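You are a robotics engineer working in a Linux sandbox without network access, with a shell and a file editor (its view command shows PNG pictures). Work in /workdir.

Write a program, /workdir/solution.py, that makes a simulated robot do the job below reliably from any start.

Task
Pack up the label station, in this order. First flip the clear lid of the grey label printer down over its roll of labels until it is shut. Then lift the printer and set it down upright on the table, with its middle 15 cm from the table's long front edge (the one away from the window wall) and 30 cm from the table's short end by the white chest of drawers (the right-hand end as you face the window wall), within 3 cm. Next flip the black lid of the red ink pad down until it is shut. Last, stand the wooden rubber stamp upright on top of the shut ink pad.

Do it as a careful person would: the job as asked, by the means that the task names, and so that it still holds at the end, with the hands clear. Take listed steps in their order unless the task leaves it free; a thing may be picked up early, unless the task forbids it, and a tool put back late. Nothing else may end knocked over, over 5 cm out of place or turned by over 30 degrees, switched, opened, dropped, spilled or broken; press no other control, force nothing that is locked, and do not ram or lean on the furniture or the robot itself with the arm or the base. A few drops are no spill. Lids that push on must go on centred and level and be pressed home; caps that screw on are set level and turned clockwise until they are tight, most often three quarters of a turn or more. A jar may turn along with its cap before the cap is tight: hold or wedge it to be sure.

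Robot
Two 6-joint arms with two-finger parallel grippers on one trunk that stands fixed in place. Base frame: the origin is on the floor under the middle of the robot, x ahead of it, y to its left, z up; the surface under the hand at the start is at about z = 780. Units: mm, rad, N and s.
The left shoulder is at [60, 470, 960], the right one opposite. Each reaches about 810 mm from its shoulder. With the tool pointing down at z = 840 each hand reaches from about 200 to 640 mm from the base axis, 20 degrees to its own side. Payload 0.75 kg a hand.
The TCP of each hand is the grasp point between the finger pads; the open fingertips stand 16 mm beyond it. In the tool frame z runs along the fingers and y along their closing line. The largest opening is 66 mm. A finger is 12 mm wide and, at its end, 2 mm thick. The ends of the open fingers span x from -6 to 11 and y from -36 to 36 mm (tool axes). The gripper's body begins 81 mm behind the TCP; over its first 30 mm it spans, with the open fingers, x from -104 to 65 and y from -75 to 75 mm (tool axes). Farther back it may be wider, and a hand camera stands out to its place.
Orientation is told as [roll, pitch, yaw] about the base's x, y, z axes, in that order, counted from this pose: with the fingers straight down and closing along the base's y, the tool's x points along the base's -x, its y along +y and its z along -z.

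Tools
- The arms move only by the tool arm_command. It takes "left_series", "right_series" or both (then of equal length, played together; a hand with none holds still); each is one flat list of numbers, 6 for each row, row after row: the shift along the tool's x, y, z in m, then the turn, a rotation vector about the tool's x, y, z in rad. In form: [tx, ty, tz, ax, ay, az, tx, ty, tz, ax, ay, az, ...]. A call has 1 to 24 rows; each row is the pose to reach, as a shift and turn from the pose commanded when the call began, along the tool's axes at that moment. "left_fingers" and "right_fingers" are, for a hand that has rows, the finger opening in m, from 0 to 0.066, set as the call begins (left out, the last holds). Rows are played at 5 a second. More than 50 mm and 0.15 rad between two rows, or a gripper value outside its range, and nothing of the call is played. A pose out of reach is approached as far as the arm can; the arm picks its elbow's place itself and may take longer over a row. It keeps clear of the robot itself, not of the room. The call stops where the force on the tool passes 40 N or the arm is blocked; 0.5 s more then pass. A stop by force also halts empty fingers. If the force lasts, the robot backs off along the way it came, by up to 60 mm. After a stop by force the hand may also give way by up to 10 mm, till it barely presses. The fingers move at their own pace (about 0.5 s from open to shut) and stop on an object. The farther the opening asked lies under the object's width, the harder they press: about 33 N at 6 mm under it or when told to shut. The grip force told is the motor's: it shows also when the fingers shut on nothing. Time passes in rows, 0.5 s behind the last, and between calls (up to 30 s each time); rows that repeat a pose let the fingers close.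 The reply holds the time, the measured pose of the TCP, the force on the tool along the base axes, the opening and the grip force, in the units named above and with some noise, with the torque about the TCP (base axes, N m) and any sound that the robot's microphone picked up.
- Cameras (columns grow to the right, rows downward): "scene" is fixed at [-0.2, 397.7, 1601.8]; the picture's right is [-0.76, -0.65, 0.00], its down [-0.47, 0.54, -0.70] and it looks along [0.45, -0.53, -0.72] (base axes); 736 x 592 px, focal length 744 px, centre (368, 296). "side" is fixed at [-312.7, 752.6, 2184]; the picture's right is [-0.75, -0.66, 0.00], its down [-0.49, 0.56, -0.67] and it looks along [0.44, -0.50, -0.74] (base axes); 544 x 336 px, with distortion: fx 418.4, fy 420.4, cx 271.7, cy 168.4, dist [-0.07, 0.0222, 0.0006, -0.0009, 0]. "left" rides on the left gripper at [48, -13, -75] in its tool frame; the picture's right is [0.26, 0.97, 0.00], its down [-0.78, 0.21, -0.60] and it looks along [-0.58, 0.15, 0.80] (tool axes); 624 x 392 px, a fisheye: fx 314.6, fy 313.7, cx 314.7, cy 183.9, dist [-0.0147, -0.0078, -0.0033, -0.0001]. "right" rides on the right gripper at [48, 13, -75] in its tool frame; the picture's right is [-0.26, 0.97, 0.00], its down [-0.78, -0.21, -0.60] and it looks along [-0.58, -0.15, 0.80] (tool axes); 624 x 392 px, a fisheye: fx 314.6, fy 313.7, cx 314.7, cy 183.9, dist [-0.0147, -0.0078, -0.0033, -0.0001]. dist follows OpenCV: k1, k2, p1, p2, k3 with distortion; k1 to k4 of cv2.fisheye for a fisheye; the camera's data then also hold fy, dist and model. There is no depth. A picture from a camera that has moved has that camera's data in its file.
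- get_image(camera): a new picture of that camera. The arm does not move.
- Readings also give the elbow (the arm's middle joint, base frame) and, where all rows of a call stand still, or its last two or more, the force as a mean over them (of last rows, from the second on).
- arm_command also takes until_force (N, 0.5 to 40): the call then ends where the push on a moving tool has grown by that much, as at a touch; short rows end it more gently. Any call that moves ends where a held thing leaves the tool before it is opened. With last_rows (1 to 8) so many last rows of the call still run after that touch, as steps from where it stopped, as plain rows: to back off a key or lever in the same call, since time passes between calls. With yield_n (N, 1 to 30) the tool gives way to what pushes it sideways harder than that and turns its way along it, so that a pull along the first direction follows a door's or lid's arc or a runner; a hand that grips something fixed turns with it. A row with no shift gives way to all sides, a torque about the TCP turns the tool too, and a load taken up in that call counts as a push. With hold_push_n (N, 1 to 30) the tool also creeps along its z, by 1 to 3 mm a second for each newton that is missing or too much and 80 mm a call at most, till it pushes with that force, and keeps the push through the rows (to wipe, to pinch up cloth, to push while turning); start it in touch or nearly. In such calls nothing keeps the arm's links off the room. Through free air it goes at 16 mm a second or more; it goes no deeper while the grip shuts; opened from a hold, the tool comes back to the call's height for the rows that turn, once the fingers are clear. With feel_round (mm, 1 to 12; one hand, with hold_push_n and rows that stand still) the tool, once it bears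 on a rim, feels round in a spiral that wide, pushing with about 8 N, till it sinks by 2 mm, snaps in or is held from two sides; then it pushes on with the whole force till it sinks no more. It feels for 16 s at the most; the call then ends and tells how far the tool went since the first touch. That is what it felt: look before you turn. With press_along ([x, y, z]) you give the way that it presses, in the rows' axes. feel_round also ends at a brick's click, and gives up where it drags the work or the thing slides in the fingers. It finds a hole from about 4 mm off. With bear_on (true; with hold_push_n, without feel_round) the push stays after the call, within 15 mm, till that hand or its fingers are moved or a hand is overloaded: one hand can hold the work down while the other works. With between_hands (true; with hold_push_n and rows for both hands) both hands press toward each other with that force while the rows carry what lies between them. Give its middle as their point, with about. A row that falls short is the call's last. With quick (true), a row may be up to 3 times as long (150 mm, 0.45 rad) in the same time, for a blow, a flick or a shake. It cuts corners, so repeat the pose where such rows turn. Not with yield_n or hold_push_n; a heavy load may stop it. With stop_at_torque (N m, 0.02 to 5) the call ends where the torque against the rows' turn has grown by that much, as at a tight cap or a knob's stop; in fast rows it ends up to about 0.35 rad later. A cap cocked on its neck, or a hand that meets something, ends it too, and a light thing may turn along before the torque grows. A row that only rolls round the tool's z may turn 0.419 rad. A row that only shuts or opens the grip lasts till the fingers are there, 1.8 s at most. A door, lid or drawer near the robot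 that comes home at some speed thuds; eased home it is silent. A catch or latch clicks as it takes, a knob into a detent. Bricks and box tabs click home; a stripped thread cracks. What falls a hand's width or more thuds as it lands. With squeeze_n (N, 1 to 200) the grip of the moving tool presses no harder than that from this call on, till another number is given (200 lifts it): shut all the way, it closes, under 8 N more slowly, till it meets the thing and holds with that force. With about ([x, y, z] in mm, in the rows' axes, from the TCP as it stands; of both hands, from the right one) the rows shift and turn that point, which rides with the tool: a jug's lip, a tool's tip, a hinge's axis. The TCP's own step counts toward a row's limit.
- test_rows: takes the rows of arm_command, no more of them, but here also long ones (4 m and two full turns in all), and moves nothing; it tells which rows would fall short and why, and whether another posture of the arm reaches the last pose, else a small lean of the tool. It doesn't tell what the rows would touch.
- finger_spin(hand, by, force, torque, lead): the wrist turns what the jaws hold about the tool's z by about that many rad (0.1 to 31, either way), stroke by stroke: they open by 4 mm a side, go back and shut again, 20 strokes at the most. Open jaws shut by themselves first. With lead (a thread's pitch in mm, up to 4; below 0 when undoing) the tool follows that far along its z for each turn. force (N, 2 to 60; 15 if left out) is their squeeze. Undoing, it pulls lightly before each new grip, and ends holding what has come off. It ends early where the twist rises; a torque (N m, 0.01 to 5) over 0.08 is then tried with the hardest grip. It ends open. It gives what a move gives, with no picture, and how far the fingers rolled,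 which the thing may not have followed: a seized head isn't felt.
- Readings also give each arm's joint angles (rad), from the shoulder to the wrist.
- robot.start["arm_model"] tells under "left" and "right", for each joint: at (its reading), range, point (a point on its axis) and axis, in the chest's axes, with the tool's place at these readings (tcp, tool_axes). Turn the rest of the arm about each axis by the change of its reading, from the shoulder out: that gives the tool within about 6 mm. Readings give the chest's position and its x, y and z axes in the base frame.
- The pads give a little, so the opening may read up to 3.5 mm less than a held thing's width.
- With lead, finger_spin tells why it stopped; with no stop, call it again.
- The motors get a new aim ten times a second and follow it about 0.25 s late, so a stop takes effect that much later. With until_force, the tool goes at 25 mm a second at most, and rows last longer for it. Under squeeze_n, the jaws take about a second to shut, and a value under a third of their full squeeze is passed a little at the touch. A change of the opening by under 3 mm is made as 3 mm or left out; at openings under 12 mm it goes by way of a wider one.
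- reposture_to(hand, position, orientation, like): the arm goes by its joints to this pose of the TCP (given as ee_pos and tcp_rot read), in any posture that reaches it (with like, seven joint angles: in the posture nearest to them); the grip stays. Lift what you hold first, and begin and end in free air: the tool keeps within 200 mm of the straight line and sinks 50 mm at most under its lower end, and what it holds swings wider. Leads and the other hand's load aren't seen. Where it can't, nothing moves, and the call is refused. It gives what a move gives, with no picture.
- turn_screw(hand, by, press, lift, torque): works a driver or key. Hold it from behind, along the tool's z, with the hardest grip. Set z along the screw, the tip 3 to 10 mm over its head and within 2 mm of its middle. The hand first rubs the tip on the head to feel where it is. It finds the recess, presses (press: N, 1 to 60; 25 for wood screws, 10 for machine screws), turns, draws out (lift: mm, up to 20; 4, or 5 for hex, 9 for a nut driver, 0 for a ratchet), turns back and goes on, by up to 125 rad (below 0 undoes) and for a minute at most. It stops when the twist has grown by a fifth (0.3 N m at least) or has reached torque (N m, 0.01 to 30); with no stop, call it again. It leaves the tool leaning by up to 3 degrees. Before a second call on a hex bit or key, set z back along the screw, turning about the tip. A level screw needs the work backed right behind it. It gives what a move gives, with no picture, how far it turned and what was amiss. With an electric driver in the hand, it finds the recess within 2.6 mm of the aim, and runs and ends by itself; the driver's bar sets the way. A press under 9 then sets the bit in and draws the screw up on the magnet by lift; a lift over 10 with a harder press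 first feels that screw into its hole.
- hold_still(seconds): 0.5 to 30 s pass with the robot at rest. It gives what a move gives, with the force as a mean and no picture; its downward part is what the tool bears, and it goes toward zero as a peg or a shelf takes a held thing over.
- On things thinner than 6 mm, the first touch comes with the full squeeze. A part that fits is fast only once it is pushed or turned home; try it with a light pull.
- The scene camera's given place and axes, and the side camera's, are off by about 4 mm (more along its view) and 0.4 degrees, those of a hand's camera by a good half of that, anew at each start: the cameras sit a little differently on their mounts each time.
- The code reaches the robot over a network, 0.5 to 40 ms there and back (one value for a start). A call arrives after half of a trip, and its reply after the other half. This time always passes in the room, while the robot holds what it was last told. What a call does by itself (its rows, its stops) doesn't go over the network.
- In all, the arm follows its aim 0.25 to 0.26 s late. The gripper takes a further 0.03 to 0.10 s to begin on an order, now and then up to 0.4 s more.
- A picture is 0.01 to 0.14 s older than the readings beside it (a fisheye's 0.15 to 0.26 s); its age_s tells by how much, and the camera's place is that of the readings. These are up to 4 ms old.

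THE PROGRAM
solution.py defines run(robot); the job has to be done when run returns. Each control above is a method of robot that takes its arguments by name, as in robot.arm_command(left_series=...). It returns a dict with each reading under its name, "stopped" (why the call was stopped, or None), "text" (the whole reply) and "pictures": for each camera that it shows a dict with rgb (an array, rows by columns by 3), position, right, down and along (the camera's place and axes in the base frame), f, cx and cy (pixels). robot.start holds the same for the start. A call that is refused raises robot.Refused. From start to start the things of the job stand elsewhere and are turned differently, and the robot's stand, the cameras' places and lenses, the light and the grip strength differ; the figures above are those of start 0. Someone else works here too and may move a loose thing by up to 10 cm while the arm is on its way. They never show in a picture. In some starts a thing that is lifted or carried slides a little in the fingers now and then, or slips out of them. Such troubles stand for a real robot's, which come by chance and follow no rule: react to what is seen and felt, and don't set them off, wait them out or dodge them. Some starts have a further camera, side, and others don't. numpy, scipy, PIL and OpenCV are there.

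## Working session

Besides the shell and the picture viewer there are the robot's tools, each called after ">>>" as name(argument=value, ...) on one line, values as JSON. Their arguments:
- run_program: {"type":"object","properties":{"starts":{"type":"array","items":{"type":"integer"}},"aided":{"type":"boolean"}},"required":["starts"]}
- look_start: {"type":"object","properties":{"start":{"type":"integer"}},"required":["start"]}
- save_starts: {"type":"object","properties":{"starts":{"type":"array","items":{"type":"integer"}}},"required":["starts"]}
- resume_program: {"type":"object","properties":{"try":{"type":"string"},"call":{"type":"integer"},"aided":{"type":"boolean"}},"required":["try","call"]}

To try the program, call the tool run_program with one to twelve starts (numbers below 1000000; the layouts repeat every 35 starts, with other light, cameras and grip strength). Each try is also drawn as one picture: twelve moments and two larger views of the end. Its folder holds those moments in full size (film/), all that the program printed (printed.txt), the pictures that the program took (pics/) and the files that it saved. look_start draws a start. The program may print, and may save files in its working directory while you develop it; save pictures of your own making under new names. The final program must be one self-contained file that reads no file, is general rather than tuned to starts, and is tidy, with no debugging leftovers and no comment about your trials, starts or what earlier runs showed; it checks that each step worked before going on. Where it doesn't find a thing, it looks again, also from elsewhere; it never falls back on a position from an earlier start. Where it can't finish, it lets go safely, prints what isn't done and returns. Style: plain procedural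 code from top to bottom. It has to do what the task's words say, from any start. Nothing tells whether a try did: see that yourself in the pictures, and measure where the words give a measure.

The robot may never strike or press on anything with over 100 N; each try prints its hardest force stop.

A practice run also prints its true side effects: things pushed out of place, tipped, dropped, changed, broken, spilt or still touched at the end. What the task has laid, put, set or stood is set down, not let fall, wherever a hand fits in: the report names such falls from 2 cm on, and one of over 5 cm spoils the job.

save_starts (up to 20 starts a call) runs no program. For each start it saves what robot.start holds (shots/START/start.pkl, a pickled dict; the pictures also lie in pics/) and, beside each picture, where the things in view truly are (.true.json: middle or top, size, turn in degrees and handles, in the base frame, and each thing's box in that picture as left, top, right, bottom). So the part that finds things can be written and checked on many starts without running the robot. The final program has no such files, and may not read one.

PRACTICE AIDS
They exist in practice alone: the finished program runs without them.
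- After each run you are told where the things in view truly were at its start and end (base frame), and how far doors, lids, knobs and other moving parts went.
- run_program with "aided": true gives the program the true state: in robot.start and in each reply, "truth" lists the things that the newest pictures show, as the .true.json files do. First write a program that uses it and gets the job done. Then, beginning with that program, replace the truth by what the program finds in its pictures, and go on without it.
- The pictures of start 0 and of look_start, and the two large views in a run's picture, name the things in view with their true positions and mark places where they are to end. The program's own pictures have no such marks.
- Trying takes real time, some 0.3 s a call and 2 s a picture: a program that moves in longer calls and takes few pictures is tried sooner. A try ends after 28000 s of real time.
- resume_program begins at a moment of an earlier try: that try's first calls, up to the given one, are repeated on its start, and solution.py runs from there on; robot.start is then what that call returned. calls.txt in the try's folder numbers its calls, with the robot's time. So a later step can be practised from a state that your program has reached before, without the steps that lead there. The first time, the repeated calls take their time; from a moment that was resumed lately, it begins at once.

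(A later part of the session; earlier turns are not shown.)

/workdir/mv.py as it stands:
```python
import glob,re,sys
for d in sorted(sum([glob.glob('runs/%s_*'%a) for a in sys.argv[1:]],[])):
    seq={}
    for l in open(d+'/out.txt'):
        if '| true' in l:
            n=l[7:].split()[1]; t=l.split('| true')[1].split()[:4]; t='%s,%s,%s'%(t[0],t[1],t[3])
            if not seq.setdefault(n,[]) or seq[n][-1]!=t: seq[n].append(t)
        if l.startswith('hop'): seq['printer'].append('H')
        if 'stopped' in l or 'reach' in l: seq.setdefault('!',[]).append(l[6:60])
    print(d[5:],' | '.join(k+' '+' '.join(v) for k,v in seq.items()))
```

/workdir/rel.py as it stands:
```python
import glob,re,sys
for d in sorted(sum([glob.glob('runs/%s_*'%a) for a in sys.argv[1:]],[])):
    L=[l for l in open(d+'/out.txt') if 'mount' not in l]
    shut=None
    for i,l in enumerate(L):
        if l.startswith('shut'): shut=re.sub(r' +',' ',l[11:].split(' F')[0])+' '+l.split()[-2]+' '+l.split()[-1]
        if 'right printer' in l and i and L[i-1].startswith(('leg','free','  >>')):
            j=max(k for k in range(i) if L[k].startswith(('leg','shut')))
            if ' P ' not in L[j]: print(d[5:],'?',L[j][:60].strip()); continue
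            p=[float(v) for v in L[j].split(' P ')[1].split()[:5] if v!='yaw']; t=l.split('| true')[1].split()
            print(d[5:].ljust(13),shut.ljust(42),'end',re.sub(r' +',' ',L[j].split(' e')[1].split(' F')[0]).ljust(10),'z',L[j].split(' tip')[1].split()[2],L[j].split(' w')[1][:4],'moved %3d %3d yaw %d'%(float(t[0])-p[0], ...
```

>>> run_program(starts=[1003,1004,1007,1011,1013,1014,1015,1017,1018,1019,1020,1021], aided=true)

```text
start 1003: the program ran to its end; ended at 147 s after 94 calls; force stops 0; side effects: none; picture: runs/045_start1003/film.png
truly, at the start (base frame, mm): printer lid middle [580.0, -172.0, 890.0], turned to 105.0 degrees (shut 0.0, open 105.0); label printer middle [432.0, -172.0, 820.0], turned -90.0 degrees; sorting table top [706.0, 208.0, 780.0], turned -90.0 degrees; ink pad lid middle [485.0, 78.0, 822.0], turned to 100.3 degrees (shut 0.0, open 178.0); rubber stamp middle [460.0, 239.0, 819.0], turned 94.0 degrees; ink pad middle [440.0, 59.0, 787.0], turned -67.0 degrees; printer power switch middle [383.0, -132.0, 859.0], turned to -12.0 degrees (shut -12.0, open 12.0); print key middle [384.0, -212.0, 858.0], slid to -0.0 (shut 0.0, open 3.0); printer lid latch middle [419.0, -217.0, 864.0], slid to -0.0 (shut 0.0, open 6.0); label roll middle [476.0, -172.0, 828.0], turned 0.0 degrees
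truly, at the end (base frame, mm): printer lid middle [483.0, -301.0, 868.0], turned to -0.0 degrees (shut 0.0, open 105.0); label printer middle [428.0, -301.0, 820.0], turned -90.0 degrees; sorting table top [706.0, 208.0, 780.0], turned -90.0 degrees; ink pad lid middle [441.0, 59.0, 794.0], turned to -0.0 degrees (shut 0.0, open 178.0); rubber stamp middle [444.0, 61.0, 835.0], turned 77.0 degrees; ink pad middle [441.0, 58.0, 787.0], turned -67.0 degrees; print key middle [380.0, -340.0, 858.0], slid to -0.0 (shut 0.0, open 3.0); printer lid latch middle [415.0, -346.0, 864.0], slid to -0.0 (shut 0.0, open 6.0); printer power switch middle [380.0, -260.0, 859.0], turned to -12.0 degrees (shut -12.0, open 12.0); label roll middle [489.0, -299.0, 828.0], turned 180.0 degrees; delivery card middle [630.0, -310.0, 780.0], turned -90.0 degrees
truly, parts that move: printer lid turns from 0 (shut) to 105 (open) degrees: 105 at the start, -0 to 105 on the way, -0 at the end; ink pad lid turns from 0 (shut) to 178 (open) degrees: 100.3 at the start, -0 to 100.3 on the way, -0 at the end; printer power switch turns from -12 (shut) to 12 (open) degrees: -12 at the start, -12 to -12 on the way, -12 at the end; print key slides from 0 (shut) to 3 (open) mm: -0 at the start, -0 to -0 on the way, -0 at the end; printer lid latch slides from 0 (shut) to 6 (open) mm: -0 at the start, -0 to 3.3 on the way, -0 at the end; parcel scale tare button slides from 0 (shut) to 2 (open) mm: -0 at the start, -0 to -0 on the way, -0 at the end; clear key slides from 0 (shut) to 3 (open) mm: -0 at the start, -0 to -0 on the way, -0 at the end; booking dial turns from -45 (shut) to 45 (open) degrees: 45 at the start, 45 to 45 on the way, 45 at the end
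The label station is packed up.

start 1004: the program ran to its end; ended at 143 s after 98 calls; force stops 0; side effects: none; picture: runs/045_start1004/film.png
truly, at the start (base frame, mm): printer lid middle [622.0, -114.0, 890.0], turned to 105.0 degrees (shut 0.0, open 105.0); label printer middle [474.0, -114.0, 820.0], turned -90.0 degrees; sorting table top [706.0, 308.0, 780.0], turned -90.0 degrees; ink pad lid middle [404.0, 71.0, 822.0], turned to 100.3 degrees (shut 0.0, open 178.0); rubber stamp middle [455.0, 241.0, 819.0], turned -106.0 degrees; ink pad middle [446.0, 94.0, 787.0], turned 118.0 degrees; print key middle [426.0, -154.0, 858.0], slid to -0.0 (shut 0.0, open 3.0); printer lid latch middle [461.0, -159.0, 864.0], slid to -0.0 (shut 0.0, open 6.0); printer power switch middle [425.0, -74.0, 859.0], turned to -12.0 degrees (shut -12.0, open 12.0); label roll middle [518.0, -114.0, 828.0], turned 0.0 degrees; delivery card middle [630.0, -210.0, 780.0], turned -90.0 degrees; parcel scale tare button middle [655.0, -51.0, 809.0], slid to -0.0 (shut 0.0, open 2.0)
truly, at the end (base frame, mm): printer lid middle [479.0, -196.0, 868.0], turned to 0.2 degrees (shut 0.0, open 105.0); label printer middle [424.0, -197.0, 820.0], turned -89.0 degrees; sorting table top [706.0, 308.0, 780.0], turned -90.0 degrees; ink pad lid middle [445.0, 94.0, 794.0], turned to -0.0 degrees (shut 0.0, open 178.0); rubber stamp middle [449.0, 90.0, 835.0], turned -121.0 degrees; ink pad middle [446.0, 94.0, 787.0], turned 118.0 degrees; print key middle [377.0, -237.0, 858.0], slid to -0.0 (shut 0.0, open 3.0); printer lid latch middle [412.0, -242.0, 864.0], slid to -0.0 (shut 0.0, open 6.0); printer power switch middle [375.0, -158.0, 859.0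], turned to -12.0 degrees (shut -12.0, open 12.0); label roll middle [485.0, -194.0, 828.0], turned -179.0 degrees
truly, parts that move: printer lid turns from 0 (shut) to 105 (open) degrees: 105 at the start, -0 to 105 on the way, 0.2 at the end; ink pad lid turns from 0 (shut) to 178 (open) degrees: 100.3 at the start, -0 to 100.3 on the way, -0 at the end; print key slides from 0 (shut) to 3 (open) mm: -0 at the start, -0 to -0 on the way, -0 at the end; printer lid latch slides from 0 (shut) to 6 (open) mm: -0 at the start, -0 to 1.7 on the way, -0 at the end; printer power switch turns from -12 (shut) to 12 (open) degrees: -12 at the start, -12 to -12 on the way, -12 at the end; parcel scale tare button slides from 0 (shut) to 2 (open) mm: -0 at the start, -0 to -0 on the way, -0 at the end; booking dial turns from -45 (shut) to 45 (open) degrees: 45 at the start, 45 to 45 on the way, 45 at the end; scanner trigger slides from 0 (shut) to 4 (open) mm: -0 at the start, -0 to -0 on the way, -0 at the end
The label station is packed up.

start 1007: the program ran to its end; ended at 142 s after 96 calls; force stops 0; side effects: none; picture: runs/045_start1007/film.png
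truly, at the start (base frame, mm): printer lid middle [599.0, -156.0, 890.0], turned to 105.0 degrees (shut 0.0, open 105.0); label printer middle [451.0, -156.0, 820.0], turned -90.0 degrees; sorting table top [706.0, 257.0, 780.0], turned -90.0 degrees; ink pad lid middle [439.0, 217.0, 822.0], turned to 100.3 degrees (shut 0.0, open 178.0); rubber stamp middle [310.0, 235.0, 819.0], turned 102.0 degrees; ink pad middle [450.0, 169.0, 787.0], turned 13.0 degrees; printer power switch middle [402.0, -116.0, 859.0], turned to -12.0 degrees (shut -12.0, open 12.0); print key middle [403.0, -196.0, 858.0], slid to -0.0 (shut 0.0, open 3.0); printer lid latch middle [438.0, -201.0, 864.0], slid to -0.0 (shut 0.0, open 6.0); label roll middle [495.0, -156.0, 828.0], turned 0.0 degrees
truly, at the end (base frame, mm): printer lid middle [480.0, -252.0, 868.0], turned to -0.0 degrees (shut 0.0, open 105.0); label printer middle [426.0, -252.0, 820.0], turned -90.0 degrees; sorting table top [706.0, 257.0, 780.0], turned -90.0 degrees; ink pad lid middle [450.0, 170.0, 794.0], turned to -0.0 degrees (shut 0.0, open 178.0); rubber stamp middle [456.0, 172.0, 835.0], turned 106.0 degrees; ink pad middle [450.0, 169.0, 787.0], turned 13.0 degrees; print key middle [378.0, -292.0, 858.0], slid to -0.0 (shut 0.0, open 3.0); printer lid latch middle [413.0, -297.0, 864.0], slid to -0.0 (shut 0.0, open 6.0); printer power switch middle [377.0, -212.0, 859.0], turned to -12.0 degrees (shut -12.0, open 12.0); label roll middle [487.0, -249.0, 828.0], turned -180.0 degrees
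truly, parts that move: printer lid turns from 0 (shut) to 105 (open) degrees: 105 at the start, -0 to 105 on the way, -0 at the end; ink pad lid turns from 0 (shut) to 178 (open) degrees: 100.3 at the start, -0 to 100.3 on the way, -0 at the end; printer power switch turns from -12 (shut) to 12 (open) degrees: -12 at the start, -12 to -12 on the way, -12 at the end; print key slides from 0 (shut) to 3 (open) mm: -0 at the start, -0 to -0 on the way, -0 at the end; printer lid latch slides from 0 (shut) to 6 (open) mm: -0 at the start, -0 to 2.1 on the way, -0 at the end; parcel scale tare button slides from 0 (shut) to 2 (open) mm: -0 at the start, -0 to -0 on the way, -0 at the end; clear key slides from 0 (shut) to 3 (open) mm: -0 at the start, -0 to -0 on the way, -0 at the end; scanner trigger slides from 0 (shut) to 4 (open) mm: -0 at the start, -0 to -0 on the way, -0 at the end
The label station is packed up.

start 1011: the program ran to its end; ended at 151 s after 102 calls; force stops 0; side effects: none; picture: runs/045_start1011/film.png
truly, at the start (base frame, mm): printer lid middle [459.0, -46.0, 890.0], turned to 105.0 degrees (shut 0.0, open 105.0); label printer middle [311.0, -46.0, 820.0], turned -90.0 degrees; sorting table top [656.0, 307.0, 780.0], turned -90.0 degrees; ink pad lid middle [350.0, 58.0, 822.0], turned to 100.3 degrees (shut 0.0, open 178.0); rubber stamp middle [332.0, 274.0, 819.0], turned 99.0 degrees; ink pad middle [358.0, 106.0, 787.0], turned 171.0 degrees; printer lid latch middle [298.0, -91.0, 864.0], slid to -0.0 (shut 0.0, open 6.0); print key middle [263.0, -86.0, 858.0], slid to -0.0 (shut 0.0, open 3.0); printer power switch middle [262.0, -6.0, 859.0], turned to -12.0 degrees (shut -12.0, open 12.0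); label roll middle [355.0, -46.0, 828.0], turned 0.0 degrees; parcel scale tare button middle [605.0, -51.0, 809.0], slid to -0.0 (shut 0.0, open 2.0); delivery card middle [580.0, -210.0, 780.0], turned -90.0 degrees
truly, at the end (base frame, mm): printer lid middle [441.0, -205.0, 868.0], turned to 0.0 degrees (shut 0.0, open 105.0); label printer middle [386.0, -205.0, 820.0], turned -90.0 degrees; sorting table top [656.0, 307.0, 780.0], turned -90.0 degrees; ink pad lid middle [357.0, 105.0, 794.0], turned to -0.0 degrees (shut 0.0, open 178.0); rubber stamp middle [355.0, 102.0, 835.0], turned 83.0 degrees; ink pad middle [358.0, 106.0, 787.0], turned 171.0 degrees; printer lid latch middle [373.0, -250.0, 864.0], slid to -0.0 (shut 0.0, open 6.0); print key middle [338.0, -245.0, 858.0], slid to -0.0 (shut 0.0, open 3.0); printer power switch middle [337.0, -165.0, 859.0], turned to -12.0 degrees (shut -12.0, open 12.0); label roll middle [447.0, -202.0, 828.0], turned -180.0 degrees; mailing bag middle [647.0, 525.0, 795.0], turned -70.0 degrees; delivery card middle [580.0, -210.0, 780.0], turned -90.0 degrees; mailing bag middle [615.0, 291.0, 793.0], turned -164.0 degrees
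truly, parts that move: printer lid turns from 0 (shut) to 105 (open) degrees: 105 at the start, -0 to 105 on the way, 0 at the end; ink pad lid turns from 0 (shut) to 178 (open) degrees: 100.3 at the start, -0 to 100.3 on the way, -0 at the end; printer lid latch slides from 0 (shut) to 6 (open) mm: -0 at the start, -0 to 3.6 on the way, -0 at the end; print key slides from 0 (shut) to 3 (open) mm: -0 at the start, -0 to -0 on the way, -0 at the end; printer power switch turns from -12 (shut) to 12 (open) degrees: -12 at the start, -12 to -12 on the way, -12 at the end; parcel scale tare button slides from 0 (shut) to 2 (open) mm: -0 at the start, -0 to -0 on the way, -0 at the end
The label station is packed up.

start 1013: the program ran to its end; ended at 142 s after 91 calls; force stops 0; side effects: none; picture: runs/045_start1013/film.png
truly, at the start (base frame, mm): printer lid middle [550.0, -131.0, 890.0], turned to 105.0 degrees (shut 0.0, open 105.0); label printer middle [402.0, -131.0, 820.0], turned -90.0 degrees; sorting table top [706.0, 308.0, 780.0], turned -90.0 degrees; ink pad lid middle [313.0, 127.0, 822.0], turned to 100.3 degrees (shut 0.0, open 178.0); rubber stamp middle [352.0, 293.0, 819.0], turned -98.0 degrees; ink pad middle [361.0, 132.0, 787.0], turned 97.0 degrees; printer power switch middle [353.0, -91.0, 859.0], turned to -12.0 degrees (shut -12.0, open 12.0); print key middle [354.0, -171.0, 858.0], slid to -0.0 (shut 0.0, open 3.0); printer lid latch middle [389.0, -176.0, 864.0], slid to -0.0 (shut 0.0, open 6.0); label roll middle [446.0, -131.0, 828.0], turned 0.0 degrees
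truly, at the end (base frame, mm): printer lid middle [474.0, -201.0, 868.0], turned to 0.3 degrees (shut 0.0, open 105.0); label printer middle [419.0, -204.0, 820.0], turned -87.0 degrees; sorting table top [706.0, 308.0, 780.0], turned -90.0 degrees; ink pad lid middle [360.0, 132.0, 794.0], turned to -0.0 degrees (shut 0.0, open 178.0); rubber stamp middle [362.0, 129.0, 835.0], turned -115.0 degrees; ink pad middle [361.0, 132.0, 787.0], turned 97.0 degrees; print key middle [372.0, -246.0, 858.0], slid to -0.0 (shut 0.0, open 3.0); printer lid latch middle [408.0, -249.0, 864.0], slid to -0.0 (shut 0.0, open 6.0); printer power switch middle [368.0, -166.0, 859.0], turned to -12.0 degrees (shut -12.0, open 12.0); label roll middle [473.0, -198.0, 828.0], turned -177.0 degrees
truly, parts that move: printer lid turns from 0 (shut) to 105 (open) degrees: 105 at the start, -0 to 105 on the way, 0.3 at the end; ink pad lid turns from 0 (shut) to 178 (open) degrees: 100.3 at the start, -0 to 100.3 on the way, -0 at the end; printer power switch turns from -12 (shut) to 12 (open) degrees: -12 at the start, -12 to -12 on the way, -12 at the end; print key slides from 0 (shut) to 3 (open) mm: -0 at the start, -0 to -0 on the way, -0 at the end; printer lid latch slides from 0 (shut) to 6 (open) mm: -0 at the start, -0 to 2.9 on the way, -0 at the end; parcel scale tare button slides from 0 (shut) to 2 (open) mm: -0 at the start, -0 to -0 on the way, -0 at the end
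The label station is packed up.

start 1014: the program ran to its end; ended at 150 s after 98 calls; force stops 0; side effects: none; picture: runs/045_start1014/film.png
truly, at the start (base frame, mm): printer lid middle [575.0, -103.0, 890.0], turned to 105.0 degrees (shut 0.0, open 105.0); label printer middle [427.0, -103.0, 820.0], turned -90.0 degrees; sorting table top [656.0, 208.0, 780.0], turned -90.0 degrees; ink pad lid middle [388.0, 83.0, 822.0], turned to 100.3 degrees (shut 0.0, open 178.0); rubber stamp middle [317.0, 255.0, 819.0], turned -93.0 degrees; ink pad middle [363.0, 124.0, 787.0], turned -149.0 degrees; printer power switch middle [378.0, -63.0, 859.0], turned to -12.0 degrees (shut -12.0, open 12.0); print key middle [379.0, -143.0, 858.0], slid to -0.0 (shut 0.0, open 3.0); printer lid latch middle [414.0, -148.0, 864.0], slid to -0.0 (shut 0.0, open 6.0); label roll middle [471.0, -103.0, 828.0], turned 0.0 degrees
truly, at the end (base frame, mm): printer lid middle [430.0, -299.0, 868.0], turned to -0.0 degrees (shut 0.0, open 105.0); label printer middle [375.0, -299.0, 820.0], turned -90.0 degrees; sorting table top [656.0, 208.0, 780.0], turned -90.0 degrees; ink pad lid middle [364.0, 123.0, 794.0], turned to -0.0 degrees (shut 0.0, open 178.0); rubber stamp middle [365.0, 126.0, 835.0], turned -102.0 degrees; ink pad middle [363.0, 124.0, 787.0], turned -149.0 degrees; printer lid latch middle [363.0, -345.0, 864.0], slid to -0.0 (shut 0.0, open 6.0); print key middle [328.0, -340.0, 858.0], slid to -0.0 (shut 0.0, open 3.0); printer power switch middle [327.0, -260.0, 859.0], turned to -12.0 degrees (shut -12.0, open 12.0); label roll middle [430.0, -296.0, 828.0], turned -180.0 degrees; delivery card middle [580.0, -310.0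, 780.0], turned -90.0 degrees; mailing bag middle [647.0, 425.0, 795.0], turned -70.0 degrees
truly, parts that move: printer lid turns from 0 (shut) to 105 (open) degrees: 105 at the start, -0 to 105 on the way, -0 at the end; ink pad lid turns from 0 (shut) to 178 (open) degrees: 100.3 at the start, -0 to 100.3 on the way, -0 at the end; printer power switch turns from -12 (shut) to 12 (open) degrees: -12 at the start, -12 to -12 on the way, -12 at the end; print key slides from 0 (shut) to 3 (open) mm: -0 at the start, -0 to -0 on the way, -0 at the end; printer lid latch slides from 0 (shut) to 6 (open) mm: -0 at the start, -0 to 1.5 on the way, -0 at the end; parcel scale tare button slides from 0 (shut) to 2 (open) mm: -0 at the start, -0 to -0 on the way, -0 at the end; booking dial turns from -45 (shut) to 45 (open) degrees: 45 at the start, 45 to 45 on the way, 45 at the end; clear key slides from 0 (shut) to 3 (open) mm: -0 at the start, -0 to -0 on the way, -0 at the end
The label station is packed up.

start 1015: the program ran to its end; ended at 118 s after 74 calls; force stops 0; side effects: none; picture: runs/045_start1015/film.png
truly, at the start (base frame, mm): printer lid middle [517.0, -136.0, 890.0], turned to 105.0 degrees (shut 0.0, open 105.0); label printer middle [369.0, -136.0, 820.0], turned -90.0 degrees; sorting table top [706.0, 258.0, 780.0], turned -90.0 degrees; ink pad lid middle [421.0, 45.0, 822.0], turned to 100.3 degrees (shut 0.0, open 178.0); rubber stamp middle [492.0, 267.0, 819.0], turned 118.0 degrees; ink pad middle [389.0, 82.0, 787.0], turned -139.0 degrees; printer power switch middle [320.0, -96.0, 859.0], turned to -12.0 degrees (shut -12.0, open 12.0); label roll middle [413.0, -136.0, 828.0], turned 0.0 degrees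; print key middle [321.0, -176.0, 858.0], slid to -0.0 (shut 0.0, open 3.0); printer lid latch middle [356.0, -181.0, 864.0], slid to -0.0 (shut 0.0, open 6.0); mailing bag middle [665.0, 241.0, 793.0], turned -164.0 degrees
truly, at the end (base frame, mm): printer lid middle [476.0, -250.0, 868.0], turned to -0.0 degrees (shut 0.0, open 105.0); label printer middle [421.0, -250.0, 820.0], turned -90.0 degrees; sorting table top [706.0, 258.0, 780.0], turned -90.0 degrees; ink pad lid middle [390.0, 81.0, 794.0], turned to -0.0 degrees (shut 0.0, open 178.0); rubber stamp middle [397.0, 84.0, 835.0], turned 94.0 degrees; ink pad middle [389.0, 82.0, 787.0], turned -139.0 degrees; print key middle [374.0, -290.0, 858.0], slid to -0.0 (shut 0.0, open 3.0); printer lid latch middle [409.0, -295.0, 864.0], slid to -0.0 (shut 0.0, open 6.0); printer power switch middle [373.0, -210.0, 859.0], turned to -12.0 degrees (shut -12.0, open 12.0); label roll middle [482.0, -250.0, 828.0], turned -180.0 degrees
truly, parts that move: printer lid turns from 0 (shut) to 105 (open) degrees: 105 at the start, -0 to 105 on the way, -0 at the end; ink pad lid turns from 0 (shut) to 178 (open) degrees: 100.3 at the start, -0 to 100.3 on the way, -0 at the end; printer power switch turns from -12 (shut) to 12 (open) degrees: -12 at the start, -12 to -12 on the way, -12 at the end; print key slides from 0 (shut) to 3 (open) mm: -0 at the start, -0 to -0 on the way, -0 at the end; printer lid latch slides from 0 (shut) to 6 (open) mm: -0 at the start, -0 to 3.8 on the way, -0 at the end; parcel scale tare button slides from 0 (shut) to 2 (open) mm: -0 at the start, -0 to -0 on the way, -0 at the end
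The label station is packed up.

start 1017: the program ran to its end; ended at 138 s after 90 calls; force stops 0; side effects: none; picture: runs/045_start1017/film.png
truly, at the start (base frame, mm): printer lid middle [559.0, -88.0, 890.0], turned to 105.0 degrees (shut 0.0, open 105.0); label printer middle [411.0, -88.0, 820.0], turned -90.0 degrees; sorting table top [656.0, 307.0, 780.0], turned -90.0 degrees; ink pad lid middle [363.0, 214.0, 822.0], turned to 100.3 degrees (shut 0.0, open 178.0); rubber stamp middle [272.0, 399.0, 819.0], turned -124.0 degrees; ink pad middle [323.0, 187.0, 787.0], turned -56.0 degrees; printer power switch middle [362.0, -48.0, 859.0], turned to -12.0 degrees (shut -12.0, open 12.0); mailing bag middle [615.0, 291.0, 793.0], turned -164.0 degrees; label roll middle [455.0, -88.0, 828.0], turned 0.0 degrees; print key middle [363.0, -128.0, 858.0], slid to -0.0 (shut 0.0, open 3.0); printer lid latch middle [398.0, -133.0, 864.0], slid to -0.0 (shut 0.0, open 6.0)
truly, at the end (base frame, mm): printer lid middle [415.0, -192.0, 868.0], turned to -0.0 degrees (shut 0.0, open 105.0); label printer middle [360.0, -192.0, 820.0], turned -90.0 degrees; sorting table top [656.0, 307.0, 780.0], turned -90.0 degrees; ink pad lid middle [324.0, 187.0, 794.0], turned to -0.0 degrees (shut 0.0, open 178.0); rubber stamp middle [321.0, 182.0, 835.0], turned -154.0 degrees; ink pad middle [323.0, 187.0, 787.0], turned -56.0 degrees; printer lid latch middle [347.0, -237.0, 864.0], slid to -0.0 (shut 0.0, open 6.0); print key middle [312.0, -231.0, 858.0], slid to -0.0 (shut 0.0, open 3.0); printer power switch middle [312.0, -151.0, 859.0], turned to -12.0 degrees (shut -12.0, open 12.0); label roll middle [405.0, -190.0, 828.0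], turned 0.0 degrees; mailing bag middle [647.0, 525.0, 795.0], turned -70.0 degrees; mailing bag middle [615.0, 291.0, 793.0], turned -164.0 degrees; delivery card middle [580.0, -210.0, 780.0], turned -90.0 degrees
truly, parts that move: printer lid turns from 0 (shut) to 105 (open) degrees: 105 at the start, -0 to 105 on the way, -0 at the end; ink pad lid turns from 0 (shut) to 178 (open) degrees: 100.3 at the start, -0 to 100.3 on the way, -0 at the end; printer power switch turns from -12 (shut) to 12 (open) degrees: -12 at the start, -12 to -12 on the way, -12 at the end; print key slides from 0 (shut) to 3 (open) mm: -0 at the start, -0 to -0 on the way, -0 at the end; printer lid latch slides from 0 (shut) to 6 (open) mm: -0 at the start, -0 to 3.3 on the way, -0 at the end; parcel scale tare button slides from 0 (shut) to 2 (open) mm: -0 at the start, -0 to -0 on the way, -0 at the end; clear key slides from 0 (shut) to 3 (open) mm: -0 at the start, -0 to -0 on the way, -0 at the end; booking dial turns from -45 (shut) to 45 (open) degrees: 45 at the start, 45 to 45 on the way, 45 at the end
The label station is packed up.

start 1018: the program ran to its end; ended at 118 s after 72 calls; force stops 0; side effects: none; picture: runs/045_start1018/film.png
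truly, at the start (base frame, mm): printer lid middle [550.0, -68.0, 890.0], turned to 105.0 degrees (shut 0.0, open 105.0); label printer middle [402.0, -68.0, 820.0], turned -90.0 degrees; sorting table top [706.0, 307.0, 780.0], turned -90.0 degrees; ink pad lid middle [382.0, 201.0, 822.0], turned to 100.3 degrees (shut 0.0, open 178.0); rubber stamp middle [427.0, 405.0, 819.0], turned 173.0 degrees; ink pad middle [354.0, 161.0, 787.0], turned -36.0 degrees; printer power switch middle [353.0, -28.0, 859.0], turned to -12.0 degrees (shut -12.0, open 12.0); print key middle [354.0, -108.0, 858.0], slid to -0.0 (shut 0.0, open 3.0); printer lid latch middle [389.0, -113.0, 864.0], slid to -0.0 (shut 0.0, open 6.0); label roll middle [446.0, -68.0, 828.0], turned 0.0 degrees
truly, at the end (base frame, mm): printer lid middle [477.0, -190.0, 868.0], turned to 0.3 degrees (shut 0.0, open 105.0); label printer middle [422.0, -189.0, 820.0], turned -90.0 degrees; sorting table top [706.0, 307.0, 780.0], turned -90.0 degrees; ink pad lid middle [354.0, 162.0, 794.0], turned to -0.0 degrees (shut 0.0, open 178.0); rubber stamp middle [359.0, 157.0, 835.0], turned 136.0 degrees; ink pad middle [354.0, 161.0, 787.0], turned -36.0 degrees; print key middle [374.0, -229.0, 858.0], slid to -0.0 (shut 0.0, open 3.0); printer lid latch middle [410.0, -234.0, 864.0], slid to -0.0 (shut 0.0, open 6.0); printer power switch middle [374.0, -149.0, 859.0], turned to -12.0 degrees (shut -12.0, open 12.0); label roll middle [466.0, -187.0, 828.0], turned 0.0 degrees
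truly, parts that move: printer lid turns from 0 (shut) to 105 (open) degrees: 105 at the start, -0 to 105 on the way, 0.3 at the end; ink pad lid turns from 0 (shut) to 178 (open) degrees: 100.3 at the start, -0 to 100.3 on the way, -0 at the end; printer power switch turns from -12 (shut) to 12 (open) degrees: -12 at the start, -12 to -12 on the way, -12 at the end; print key slides from 0 (shut) to 3 (open) mm: -0 at the start, -0 to -0 on the way, -0 at the end; printer lid latch slides from 0 (shut) to 6 (open) mm: -0 at the start, -0 to 1.9 on the way, -0 at the end; parcel scale tare button slides from 0 (shut) to 2 (open) mm: -0 at the start, -0 to -0 on the way, -0 at the end; clear key slides from 0 (shut) to 3 (open) mm: -0 at the start, -0 to -0 on the way, -0 at the end
The label station is packed up.

start 1019: the program ran to its end; ended at 123 s after 81 calls; force stops 0; side effects: none; picture: runs/045_start1019/film.png
truly, at the start (base frame, mm): printer lid middle [598.0, -220.0, 890.0], turned to 105.0 degrees (shut 0.0, open 105.0); label printer middle [450.0, -220.0, 820.0], turned -90.0 degrees; sorting table top [706.0, 208.0, 780.0], turned -90.0 degrees; ink pad lid middle [366.0, 38.0, 822.0], turned to 100.3 degrees (shut 0.0, open 178.0); rubber stamp middle [519.0, 235.0, 819.0], turned -107.0 degrees; ink pad middle [414.0, 41.0, 787.0], turned 93.0 degrees; printer power switch middle [401.0, -180.0, 859.0], turned to -12.0 degrees (shut -12.0, open 12.0); print key middle [402.0, -260.0, 858.0], slid to -0.0 (shut 0.0, open 3.0); printer lid latch middle [437.0, -265.0, 864.0], slid to -0.0 (shut 0.0, open 6.0); label roll middle [494.0, -220.0, 828.0], turned 0.0 degrees
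truly, at the end (base frame, mm): printer lid middle [472.0, -292.0, 868.0], turned to -0.0 degrees (shut 0.0, open 105.0); label printer middle [417.0, -292.0, 820.0], turned -90.0 degrees; sorting table top [706.0, 208.0, 780.0], turned -90.0 degrees; ink pad lid middle [414.0, 41.0, 794.0], turned to -0.0 degrees (shut 0.0, open 178.0); rubber stamp middle [413.0, 38.0, 835.0], turned -132.0 degrees; ink pad middle [415.0, 41.0, 787.0], turned 93.0 degrees; print key middle [370.0, -333.0, 858.0], slid to -0.0 (shut 0.0, open 3.0); printer lid latch middle [405.0, -337.0, 864.0], slid to -0.0 (shut 0.0, open 6.0); printer power switch middle [369.0, -253.0, 859.0], turned to -12.0 degrees (shut -12.0, open 12.0); label roll middle [478.0, -292.0, 828.0], turned -180.0 degrees; delivery card middle [630.0, -310.0, 780.0], turned -90.0 degrees
truly, parts that move: printer lid turns from 0 (shut) to 105 (open) degrees: 105 at the start, -0 to 105 on the way, -0 at the end; ink pad lid turns from 0 (shut) to 178 (open) degrees: 100.3 at the start, -0 to 100.3 on the way, -0 at the end; printer power switch turns from -12 (shut) to 12 (open) degrees: -12 at the start, -12 to -12 on the way, -12 at the end; print key slides from 0 (shut) to 3 (open) mm: -0 at the start, -0 to -0 on the way, -0 at the end; printer lid latch slides from 0 (shut) to 6 (open) mm: -0 at the start, -0 to 2.4 on the way, -0 at the end; parcel scale tare button slides from 0 (shut) to 2 (open) mm: -0 at the start, -0 to -0 on the way, -0 at the end; clear key slides from 0 (shut) to 3 (open) mm: -0 at the start, -0 to -0 on the way, -0 at the end; booking dial turns from -45 (shut) to 45 (open) degrees: 45 at the start, 45 to 45 on the way, 45 at the end
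The label station is packed up.

start 1020: the program ran to its end; ended at 134 s after 88 calls; force stops 0; side effects: none; picture: runs/045_start1020/film.png
truly, at the start (base frame, mm): printer lid middle [500.0, -8.0, 890.0], turned to 105.0 degrees (shut 0.0, open 105.0); label printer middle [352.0, -8.0, 820.0], turned -90.0 degrees; sorting table top [656.0, 308.0, 780.0], turned -90.0 degrees; ink pad lid middle [253.0, 228.0, 822.0], turned to 100.3 degrees (shut 0.0, open 178.0); rubber stamp middle [286.0, 300.0, 819.0], turned -102.0 degrees; ink pad middle [276.0, 185.0, 787.0], turned 28.0 degrees; printer power switch middle [303.0, 32.0, 859.0], turned to -12.0 degrees (shut -12.0, open 12.0); print key middle [304.0, -48.0, 858.0], slid to -0.0 (shut 0.0, open 3.0); label roll middle [396.0, -8.0, 828.0], turned 0.0 degrees; printer lid latch middle [339.0, -53.0, 864.0], slid to -0.0 (shut 0.0, open 6.0)
truly, at the end (base frame, mm): printer lid middle [433.0, -201.0, 868.0], turned to 0.3 degrees (shut 0.0, open 105.0); label printer middle [378.0, -201.0, 820.0], turned -90.0 degrees; sorting table top [656.0, 308.0, 780.0], turned -90.0 degrees; ink pad lid middle [276.0, 185.0, 794.0], turned to -0.0 degrees (shut 0.0, open 178.0); rubber stamp middle [276.0, 182.0, 835.0], turned -117.0 degrees; ink pad middle [276.0, 185.0, 787.0], turned 28.0 degrees; printer lid latch middle [365.0, -246.0, 864.0], slid to -0.0 (shut 0.0, open 6.0); print key middle [330.0, -241.0, 858.0], slid to -0.0 (shut 0.0, open 3.0); printer power switch middle [330.0, -161.0, 859.0], turned to -12.0 degrees (shut -12.0, open 12.0); label roll middle [422.0, -198.0, 828.0], turned 0.0 degrees; mailing bag middle [647.0, 525.0, 795.0], turned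 -70.0 degrees; mailing bag middle [615.0, 291.0, 793.0], turned -164.0 degrees; delivery card middle [580.0, -210.0, 780.0], turned -90.0 degrees
truly, parts that move: printer lid turns from 0 (shut) to 105 (open) degrees: 105 at the start, -0 to 105 on the way, 0.3 at the end; ink pad lid turns from 0 (shut) to 178 (open) degrees: 100.3 at the start, -0 to 100.3 on the way, -0 at the end; printer power switch turns from -12 (shut) to 12 (open) degrees: -12 at the start, -12 to -12 on the way, -12 at the end; print key slides from 0 (shut) to 3 (open) mm: -0 at the start, -0 to -0 on the way, -0 at the end; printer lid latch slides from 0 (shut) to 6 (open) mm: -0 at the start, -0 to 2.1 on the way, -0 at the end; parcel scale tare button slides from 0 (shut) to 2 (open) mm: -0 at the start, -0 to -0 on the way, -0 at the end
The label station is packed up.

start 1021: the program ran to its end; ended at 155 s after 102 calls; force stops 0; side effects: none; picture: runs/045_start1021/film.png
truly, at the start (base frame, mm): printer lid middle [592.0, -71.0, 890.0], turned to 105.0 degrees (shut 0.0, open 105.0); label printer middle [444.0, -71.0, 820.0], turned -90.0 degrees; sorting table top [756.0, 258.0, 780.0], turned -90.0 degrees; ink pad lid middle [472.0, 38.0, 822.0], turned to 100.3 degrees (shut 0.0, open 178.0); rubber stamp middle [524.0, 258.0, 819.0], turned -112.0 degrees; ink pad middle [497.0, 79.0, 787.0], turned 149.0 degrees; print key middle [396.0, -111.0, 858.0], slid to -0.0 (shut 0.0, open 3.0); printer lid latch middle [431.0, -116.0, 864.0], slid to -0.0 (shut 0.0, open 6.0); printer power switch middle [395.0, -31.0, 859.0], turned to -12.0 degrees (shut -12.0, open 12.0); label roll middle [488.0, -71.0, 828.0], turned 0.0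 degrees
truly, at the end (base frame, mm): printer lid middle [523.0, -257.0, 868.0], turned to 0.1 degrees (shut 0.0, open 105.0); label printer middle [468.0, -260.0, 820.0], turned -87.0 degrees; sorting table top [756.0, 258.0, 780.0], turned -90.0 degrees; ink pad lid middle [496.0, 78.0, 794.0], turned to -0.0 degrees (shut 0.0, open 178.0); rubber stamp middle [504.0, 74.0, 835.0], turned -129.0 degrees; ink pad middle [497.0, 79.0, 787.0], turned 149.0 degrees; print key middle [422.0, -302.0, 858.0], slid to -0.0 (shut 0.0, open 3.0); printer lid latch middle [458.0, -305.0, 864.0], slid to -0.0 (shut 0.0, open 6.0); printer power switch middle [417.0, -223.0, 859.0], turned to -12.0 degrees (shut -12.0, open 12.0); label roll middle [523.0, -254.0, 828.0], turned -177.0 degrees
truly, parts that move: printer lid turns from 0 (shut) to 105 (open) degrees: 105 at the start, -0 to 105 on the way, 0.1 at the end; ink pad lid turns from 0 (shut) to 178 (open) degrees: 100.3 at the start, -0 to 100.3 on the way, -0 at the end; print key slides from 0 (shut) to 3 (open) mm: -0 at the start, -0 to -0 on the way, -0 at the end; printer lid latch slides from 0 (shut) to 6 (open) mm: -0 at the start, -0 to 1.1 on the way, -0 at the end; printer power switch turns from -12 (shut) to 12 (open) degrees: -12 at the start, -12 to -12 on the way, -12 at the end; parcel scale tare button slides from 0 (shut) to 2 (open) mm: -0 at the start, -0 to -0 on the way, -0 at the end; clear key slides from 0 (shut) to 3 (open) mm: -0 at the start, -0 to -0 on the way, -0 at the end
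The label station is packed up.
```

```bash
cd /workdir; python3 mv.py 045; python3 rel.py 045
```

```text
045_start1003 printer 432,-172,0 H 428,-270,0 H 428,-301,0 | pad 440,59,-67 | stamp 460,239,94 444,61,77
045_start1004 printer 474,-114,0 H 436,-186,0 H 424,-197,1 | pad 446,94,118 | stamp 455,241,-106 449,90,-121
045_start1007 printer 451,-156,0 H 426,-239,0 H 426,-252,0 | pad 450,169,13 | stamp 310,235,102 456,172,106
045_start1011 printer 311,-46,0 H 378,-193,0 H 386,-205,0 | pad 358,106,171 | stamp 332,274,99 355,102,83
045_start1013 printer 402,-131,0 H 391,-125,-1 H 419,-204,3 | ! 'stopped in row 15 (right hand): the held thing left t | pad 361,132,97 | stamp 352,293,-98 362,129,-115
045_start1014 printer 427,-103,0 H 403,-178,0 H 375,-299,0 | pad 363,124,-149 | stamp 317,255,-93 365,126,-102
045_start1015 printer 369,-136,0 H 421,-250,0 | pad 389,82,-139 | stamp 492,267,118 397,84,94
045_start1017 printer 411,-88,0 H 370,-162,0 H 360,-192,0 | pad 323,187,-56 | stamp 272,399,-124 321,182,-154
045_start1018 printer 402,-68,0 H 422,-189,0 | pad 354,161,-36 | stamp 427,405,173 359,157,136
045_start1019 printer 450,-220,0 H 417,-292,0 | pad 414,41,93 | stamp 519,235,-107 413,38,-132
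045_start1020 printer 352,-8,0 H 364,-120,0 H 378,-201,0 | pad 276,185,28 | stamp 286,300,-102 276,182,-117
045_start1021 printer 444,-71,0 H 455,-197,3 H 468,-260,3 | pad 497,79,149 | stamp 524,258,-112 504,74,-129
045_start1003  tip -2 -1 85 d466 e -1 -2 0 w49.4 g24     end  -3 3 1    z 84 48.1 moved   0   0 yaw 0 
045_start1003  tip -3 0 86 d404 e -1 -1 1 w49.1 g24      end  -2 -2 3   z 86 49.4 moved   0   0 yaw 0 
045_start1004  tip -3 -1 85 d525 e -1 -2 0 w49.2 g19     end  -4 -3 -0  z 83 48.0 moved   0   0 yaw 0 
045_start1004  tip -4 0 85 d450 e -2 -1 -0 w49.2 g20     end  -6 -2 3   z 86 48.8 moved   0   1 yaw 0 
045_start1007  tip -1 0 85 d485 e 0 -1 0 w49.4 g33       end  -3 2 2    z 85 49.4 moved   0   0 yaw 0 
045_start1007  tip -3 0 86 d415 e -1 -1 1 w49.0 g32      end  -2 -2 4   z 87 49.2 moved   0   0 yaw 0 
045_start1011  tip -2 -1 83 d487 e -1 -2 -2 w49.5 g20    end  -5 1 -1   z 82 48.0 moved   0   0 yaw 0 
045_start1011  tip -3 -1 85 d407 e -1 -2 0 w49.8 g20     end  -3 -3 3   z 86 49.5 moved   0  -1 yaw 0 
045_start1013  tip -3 0 85 d465 e -2 -1 -0 w49.3 g33     end  -5 -3 3   z 86 48.7 moved  -2  -5 yaw 3 
045_start1014  tip 1 -0 85 d505 e 2 -1 -0 w49.2 g33      end  -2 3 1    z 84 49.2 moved   0   0 yaw 0 
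045_start1014  tip -3 1 87 d436 e -1 -0 2 w49.4 g33      end  -1 0 5    z 88 49.4 moved  -1   0 yaw 0 
045_start1015  tip -3 -1 88 d447 e -2 -2 3 w49.6 g34     end  -4 -2 5   z 88 49.6 moved   0   0 yaw 0 
045_start1017  tip -1 0 84 d500 e 0 -1 -1 w47.8 g25      end  -4 3 -1   z 82 47.5 moved   0   0 yaw 1 
045_start1017  tip -1 -0 84 d420 e 1 -1 -1 w48.8 g25     end  -2 -1 1   z 84 48.8 moved   0   0 yaw 0 
045_start1018  tip 0 -0 85 d512 e 2 -1 -0 w49.5 g33      end  -2 1 2    z 85 49.5 moved   0   0 yaw 0 
045_start1019  tip -3 -1 88 d442 e -1 -2 3 w49.6 g24     end  -1 -1 5   z 88 49.8 moved   0   0 yaw 0 
045_start1020  tip 0 -1 85 d537 e 2 -2 -0 w49.1 g33      end  -3 2 4    z 87 49.6 moved   0   0 yaw 0 
045_start1020  tip 0 -0 86 d450 e 2 -1 1 w49.5 g33       end  0 -2 2    z 85 49.5 moved   0   0 yaw 0 
045_start1021  tip -4 0 86 d535 e -2 -1 1 w49.2 g33      end  -5 -2 3   z 86 49.5 moved  -2  -4 yaw 2 
045_start1021  tip -6 1 89 d457 e -4 0 4 w49.3 g32       end  -5 -2 4   z 87 49.2 moved  -1  -1 yaw 0 
```

```bash
cd /workdir; grep -v mount runs/045_start1013/out.txt | sed -n 8,24p | cut -c1-190; grep -h "placed\|goal" runs/045_start1017/out.txt; grep -h "right printer" runs/045_start1017/out.txt | cut -c1-150; grep -c "pushed" runs/045_*/out.txt | tr '\n' ' '; grep -h "^set\|^knob" runs/045_*/out.txt | cut -c1-100
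```

```text
  goal  435 -207  780 -1.5
  t 37 right printer q0.77 at  410 -140  780 yaw   -1 lean 0.9 | true  402 -131 yaw 0 tilt 0 zero  0.1 -0.0 -0.0 -3.1 -1.0 -0.9
down   t 41 tip   -0   -0   90 d471 e  2  -1  -1 F  2   3   6 lag  3   2   1 w58.0 g0 
shut   t 46 tip   -0    0   85 d469 e  1  -1  -0 F -6  -7   3 lag  4  -0   4 w49.3 g33 
hop r 483 way   23  -69    0 of   23  -69    0 roll 9
  >> ['stopped in row 15 (right hand): the held thing left the tool; the commanded pose is now the measured one']
  sight right label printer none 0.12
  t 56 scene printer q0.79 at  388 -120  780 yaw   -0 lean 0.0 | true  391 -125 yaw -1 tilt 0
  t 59 right printer q0.84 at  399 -130  781 yaw   -1 lean 1.5 | true  391 -125 yaw -1 tilt 0 zero  0.1 -0.0 -0.0 -3.2 -1.2 -0.8
  t 61 right printer q0.79 at  402 -133  781 yaw   -1 lean 0.3 | true  391 -125 yaw -1 tilt 0 zero  0.0  0.0 -0.0 -3.5 -1.2 -1.0
down   t 67 tip   -4   -3   90 d465 e -2  -4  -1 F  3   3   8 lag -2 -20  -9 w57.7 g0 
shut   t 72 tip   -3    0   85 d465 e -2  -1  -0 F  4   7  11 lag  5 -18 -15 w49.3 g33 
hop r 479 way   34  -74    0 of   34  -74    0 roll 8
leg    t 77 tip   -4    5  130 d494 e -2  -3  -2 F -8 -11 -17 lag -1  29  20 w49.3 g33  P  389 -124  863 yaw 0 tilt 5 FL,FR,RL,RR  41  50  35  44
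leg    t 80 tip   30  -54  128 d490 e -3  -1  -2 F 10  10  -9 lag  2  27   4 w49.3 g33  P  422 -188  862 yaw 0 tilt 12 FL,FR,RL,RR  32  58  27  53
leg    t 82 tip   30  -59   99 d473 e -4  -1  -1 F  8   9  -7 lag  4  26   1 w49.3 g33  P  422 -191  833 yaw 0 tilt 9 FL,FR,RL,RR   5  26  -0  21
leg    t 86 tip   28  -76   86 d437 e -5  -3   3 F  9   9  10 lag  4   3  -8 w48.7 g31  P  421 -199  821 yaw 0 tilt 1 FL,FR,RL,RR   2  -0   2  -0
  goal  370 -206  780 -1.0
  goal  369 -206  780 -0.5
placed   -2   -1    0
  t  8 right printer q0.85 at  385  -78  774 yaw   -5 lean 7.8 | true  411  -88 yaw 0 tilt 0 zero  0.0  0.0  0.0  0.0  0.0  0.0
  t 11 right printer q0.80 at  415  -97  784 yaw   -1 lean 1.6 | true  411  -88 yaw 0 tilt 0 zero  0.4 -0.1 -0.0 -5.7  0.5 -3.2
  t 34 right printer q0.76 at  414 -103  781 yaw   -1 lean 2.2 | true  411  -88 yaw 0 tilt 0 zero  0.4  0.0  0.0 -6.4  0.8 -3.2
  t 64 right printer q0.72 at  375 -175  781 yaw   -1 lean 1.2 | true  370 -162 yaw 0 tilt 0 zero  0.4  0.1  0.1 -7.0  0.4 -3.1
  t 89 right printer q0.74 at  366 -205  781 yaw   -1 lean 0.8 | true  360 -192 yaw 0 tilt 0 zero  0.4  0.2  0.1 -7.3  0.3 -3.1
runs/045_start1003/out.txt:1 runs/045_start1004/out.txt:1 runs/045_start1007/out.txt:1 runs/045_start1011/out.txt:1 runs/045_start1013/out.txt:1 runs/045_start1014/out.txt:1 runs/045_start1015/out.txt:1 runs/045_start1017/out.txt:1 runs/045_start1018/out.txt:1 runs/045_start1019/out.txt:1 runs/045_start1020/out.txt:1 runs/045_start1021/out.txt:1 knob   t126 tip    5   -3   48 d442 e  0  -0  -1 F-14   8   1 lag -1  -6   4 w27.7 g24 
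set    t136 tip   -7   -1   66 d540 e  0  -2   6 F 10 -11  15 lag  3 -21  -6 w27.7 g23 
knob   t125 tip    3   -2   46 d453 e -1   0  -3 F  2  -2   3 lag  1  -1   1 w27.5 g20 
set    t134 tip   -5    0   62 d542 e -1  -1   3 F -6   5   5 lag -1  -6 -15 w27.5 g20 
knob   t123 tip    2   -1   49 d356 e -1   1   0 F -1   1   7 lag -1 -12  -7 w28.1 g33 
set    t133 tip    4   -5   66 d504 e  2  -2   7 F  2  -2   9 lag  1 -15  -6 w28.1 g33 
knob   t133 tip    4   -4   49 d356 e  1  -1  -0 F -8   5   0 lag  4  -8   3 w27.5 g20 
set    t142 tip    6   -4   65 d486 e  2  -2   6 F  2   0  11 lag -1 -17  -8 w27.5 g19 
knob   t124 tip    3   -2   48 d352 e -0   0  -1 F-11   6   1 lag -7  -9   1 w27.7 g32 
set    t132 tip   -5   -3   64 d463 e  1  -2   5 F  2  -1  11 lag -9 -13 -19 w27.7 g32 
knob   t132 tip    4   -2   48 d347 e  1   1  -1 F-11   7   1 lag  0 -12   5 w27.4 g33 
set    t141 tip    0   -4   65 d471 e -0  -0   6 F  5  -2  16 lag -3 -18 -17 w27.4 g33 
knob   t 96 tip    3   -2   48 d483 e -1  -0  -1 F -3   1   3 lag  3  -6   1 w27.6 g33 
set    t109 tip    0   -8   63 d518 e  3  -2   4 F  1  -2   5 lag  3  -3 -11 w27.6 g33 
knob   t119 tip    5   -1   50 d235 e  1   0   1 F  0  -0   9 lag -8 -13  -6 w29.0 g25 
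set    t129 tip   -7   -2   68 d396 e  3  -2   9 F  2  -1  21 lag  0 -29 -14 w28.5 g24 
knob   t 96 tip    3   -2   47 d377 e -1  -1  -2 F -3  -0   1 lag -1   4   4 w27.4 g33 
set    t109 tip    7   -1   63 d439 e  2  -2   4 F  4  -5  11 lag  2 -10 -15 w27.4 g33 
knob   t101 tip    4   -4   48 d494 e -1  -1  -2 F -6   2   1 lag  1   1   4 w27.2 g23 
set    t113 tip   -6   -3   64 d539 e -1  -1   4 F  6  -7  11 lag -1 -17  -9 w27.2 g24 
knob   t118 tip    4   -2   50 d290 e  1   1   0 F  0  -1   7 lag  2  -9 -14 w27.9 g33 
set    t126 tip    0   -6   65 d363 e  0  -2   6 F  3   0  19 lag -1 -24 -11 w27.9 g33 
knob   t136 tip    6   -3   49 d461 e -1   0  -2 F -1   0   2 lag -1  -4   7 w26.7 g33 
set    t145 tip    9   -1   66 d545 e  1  -1   5 F  0  -1   9 lag -1 -13  -9 w26.7 g33 
```

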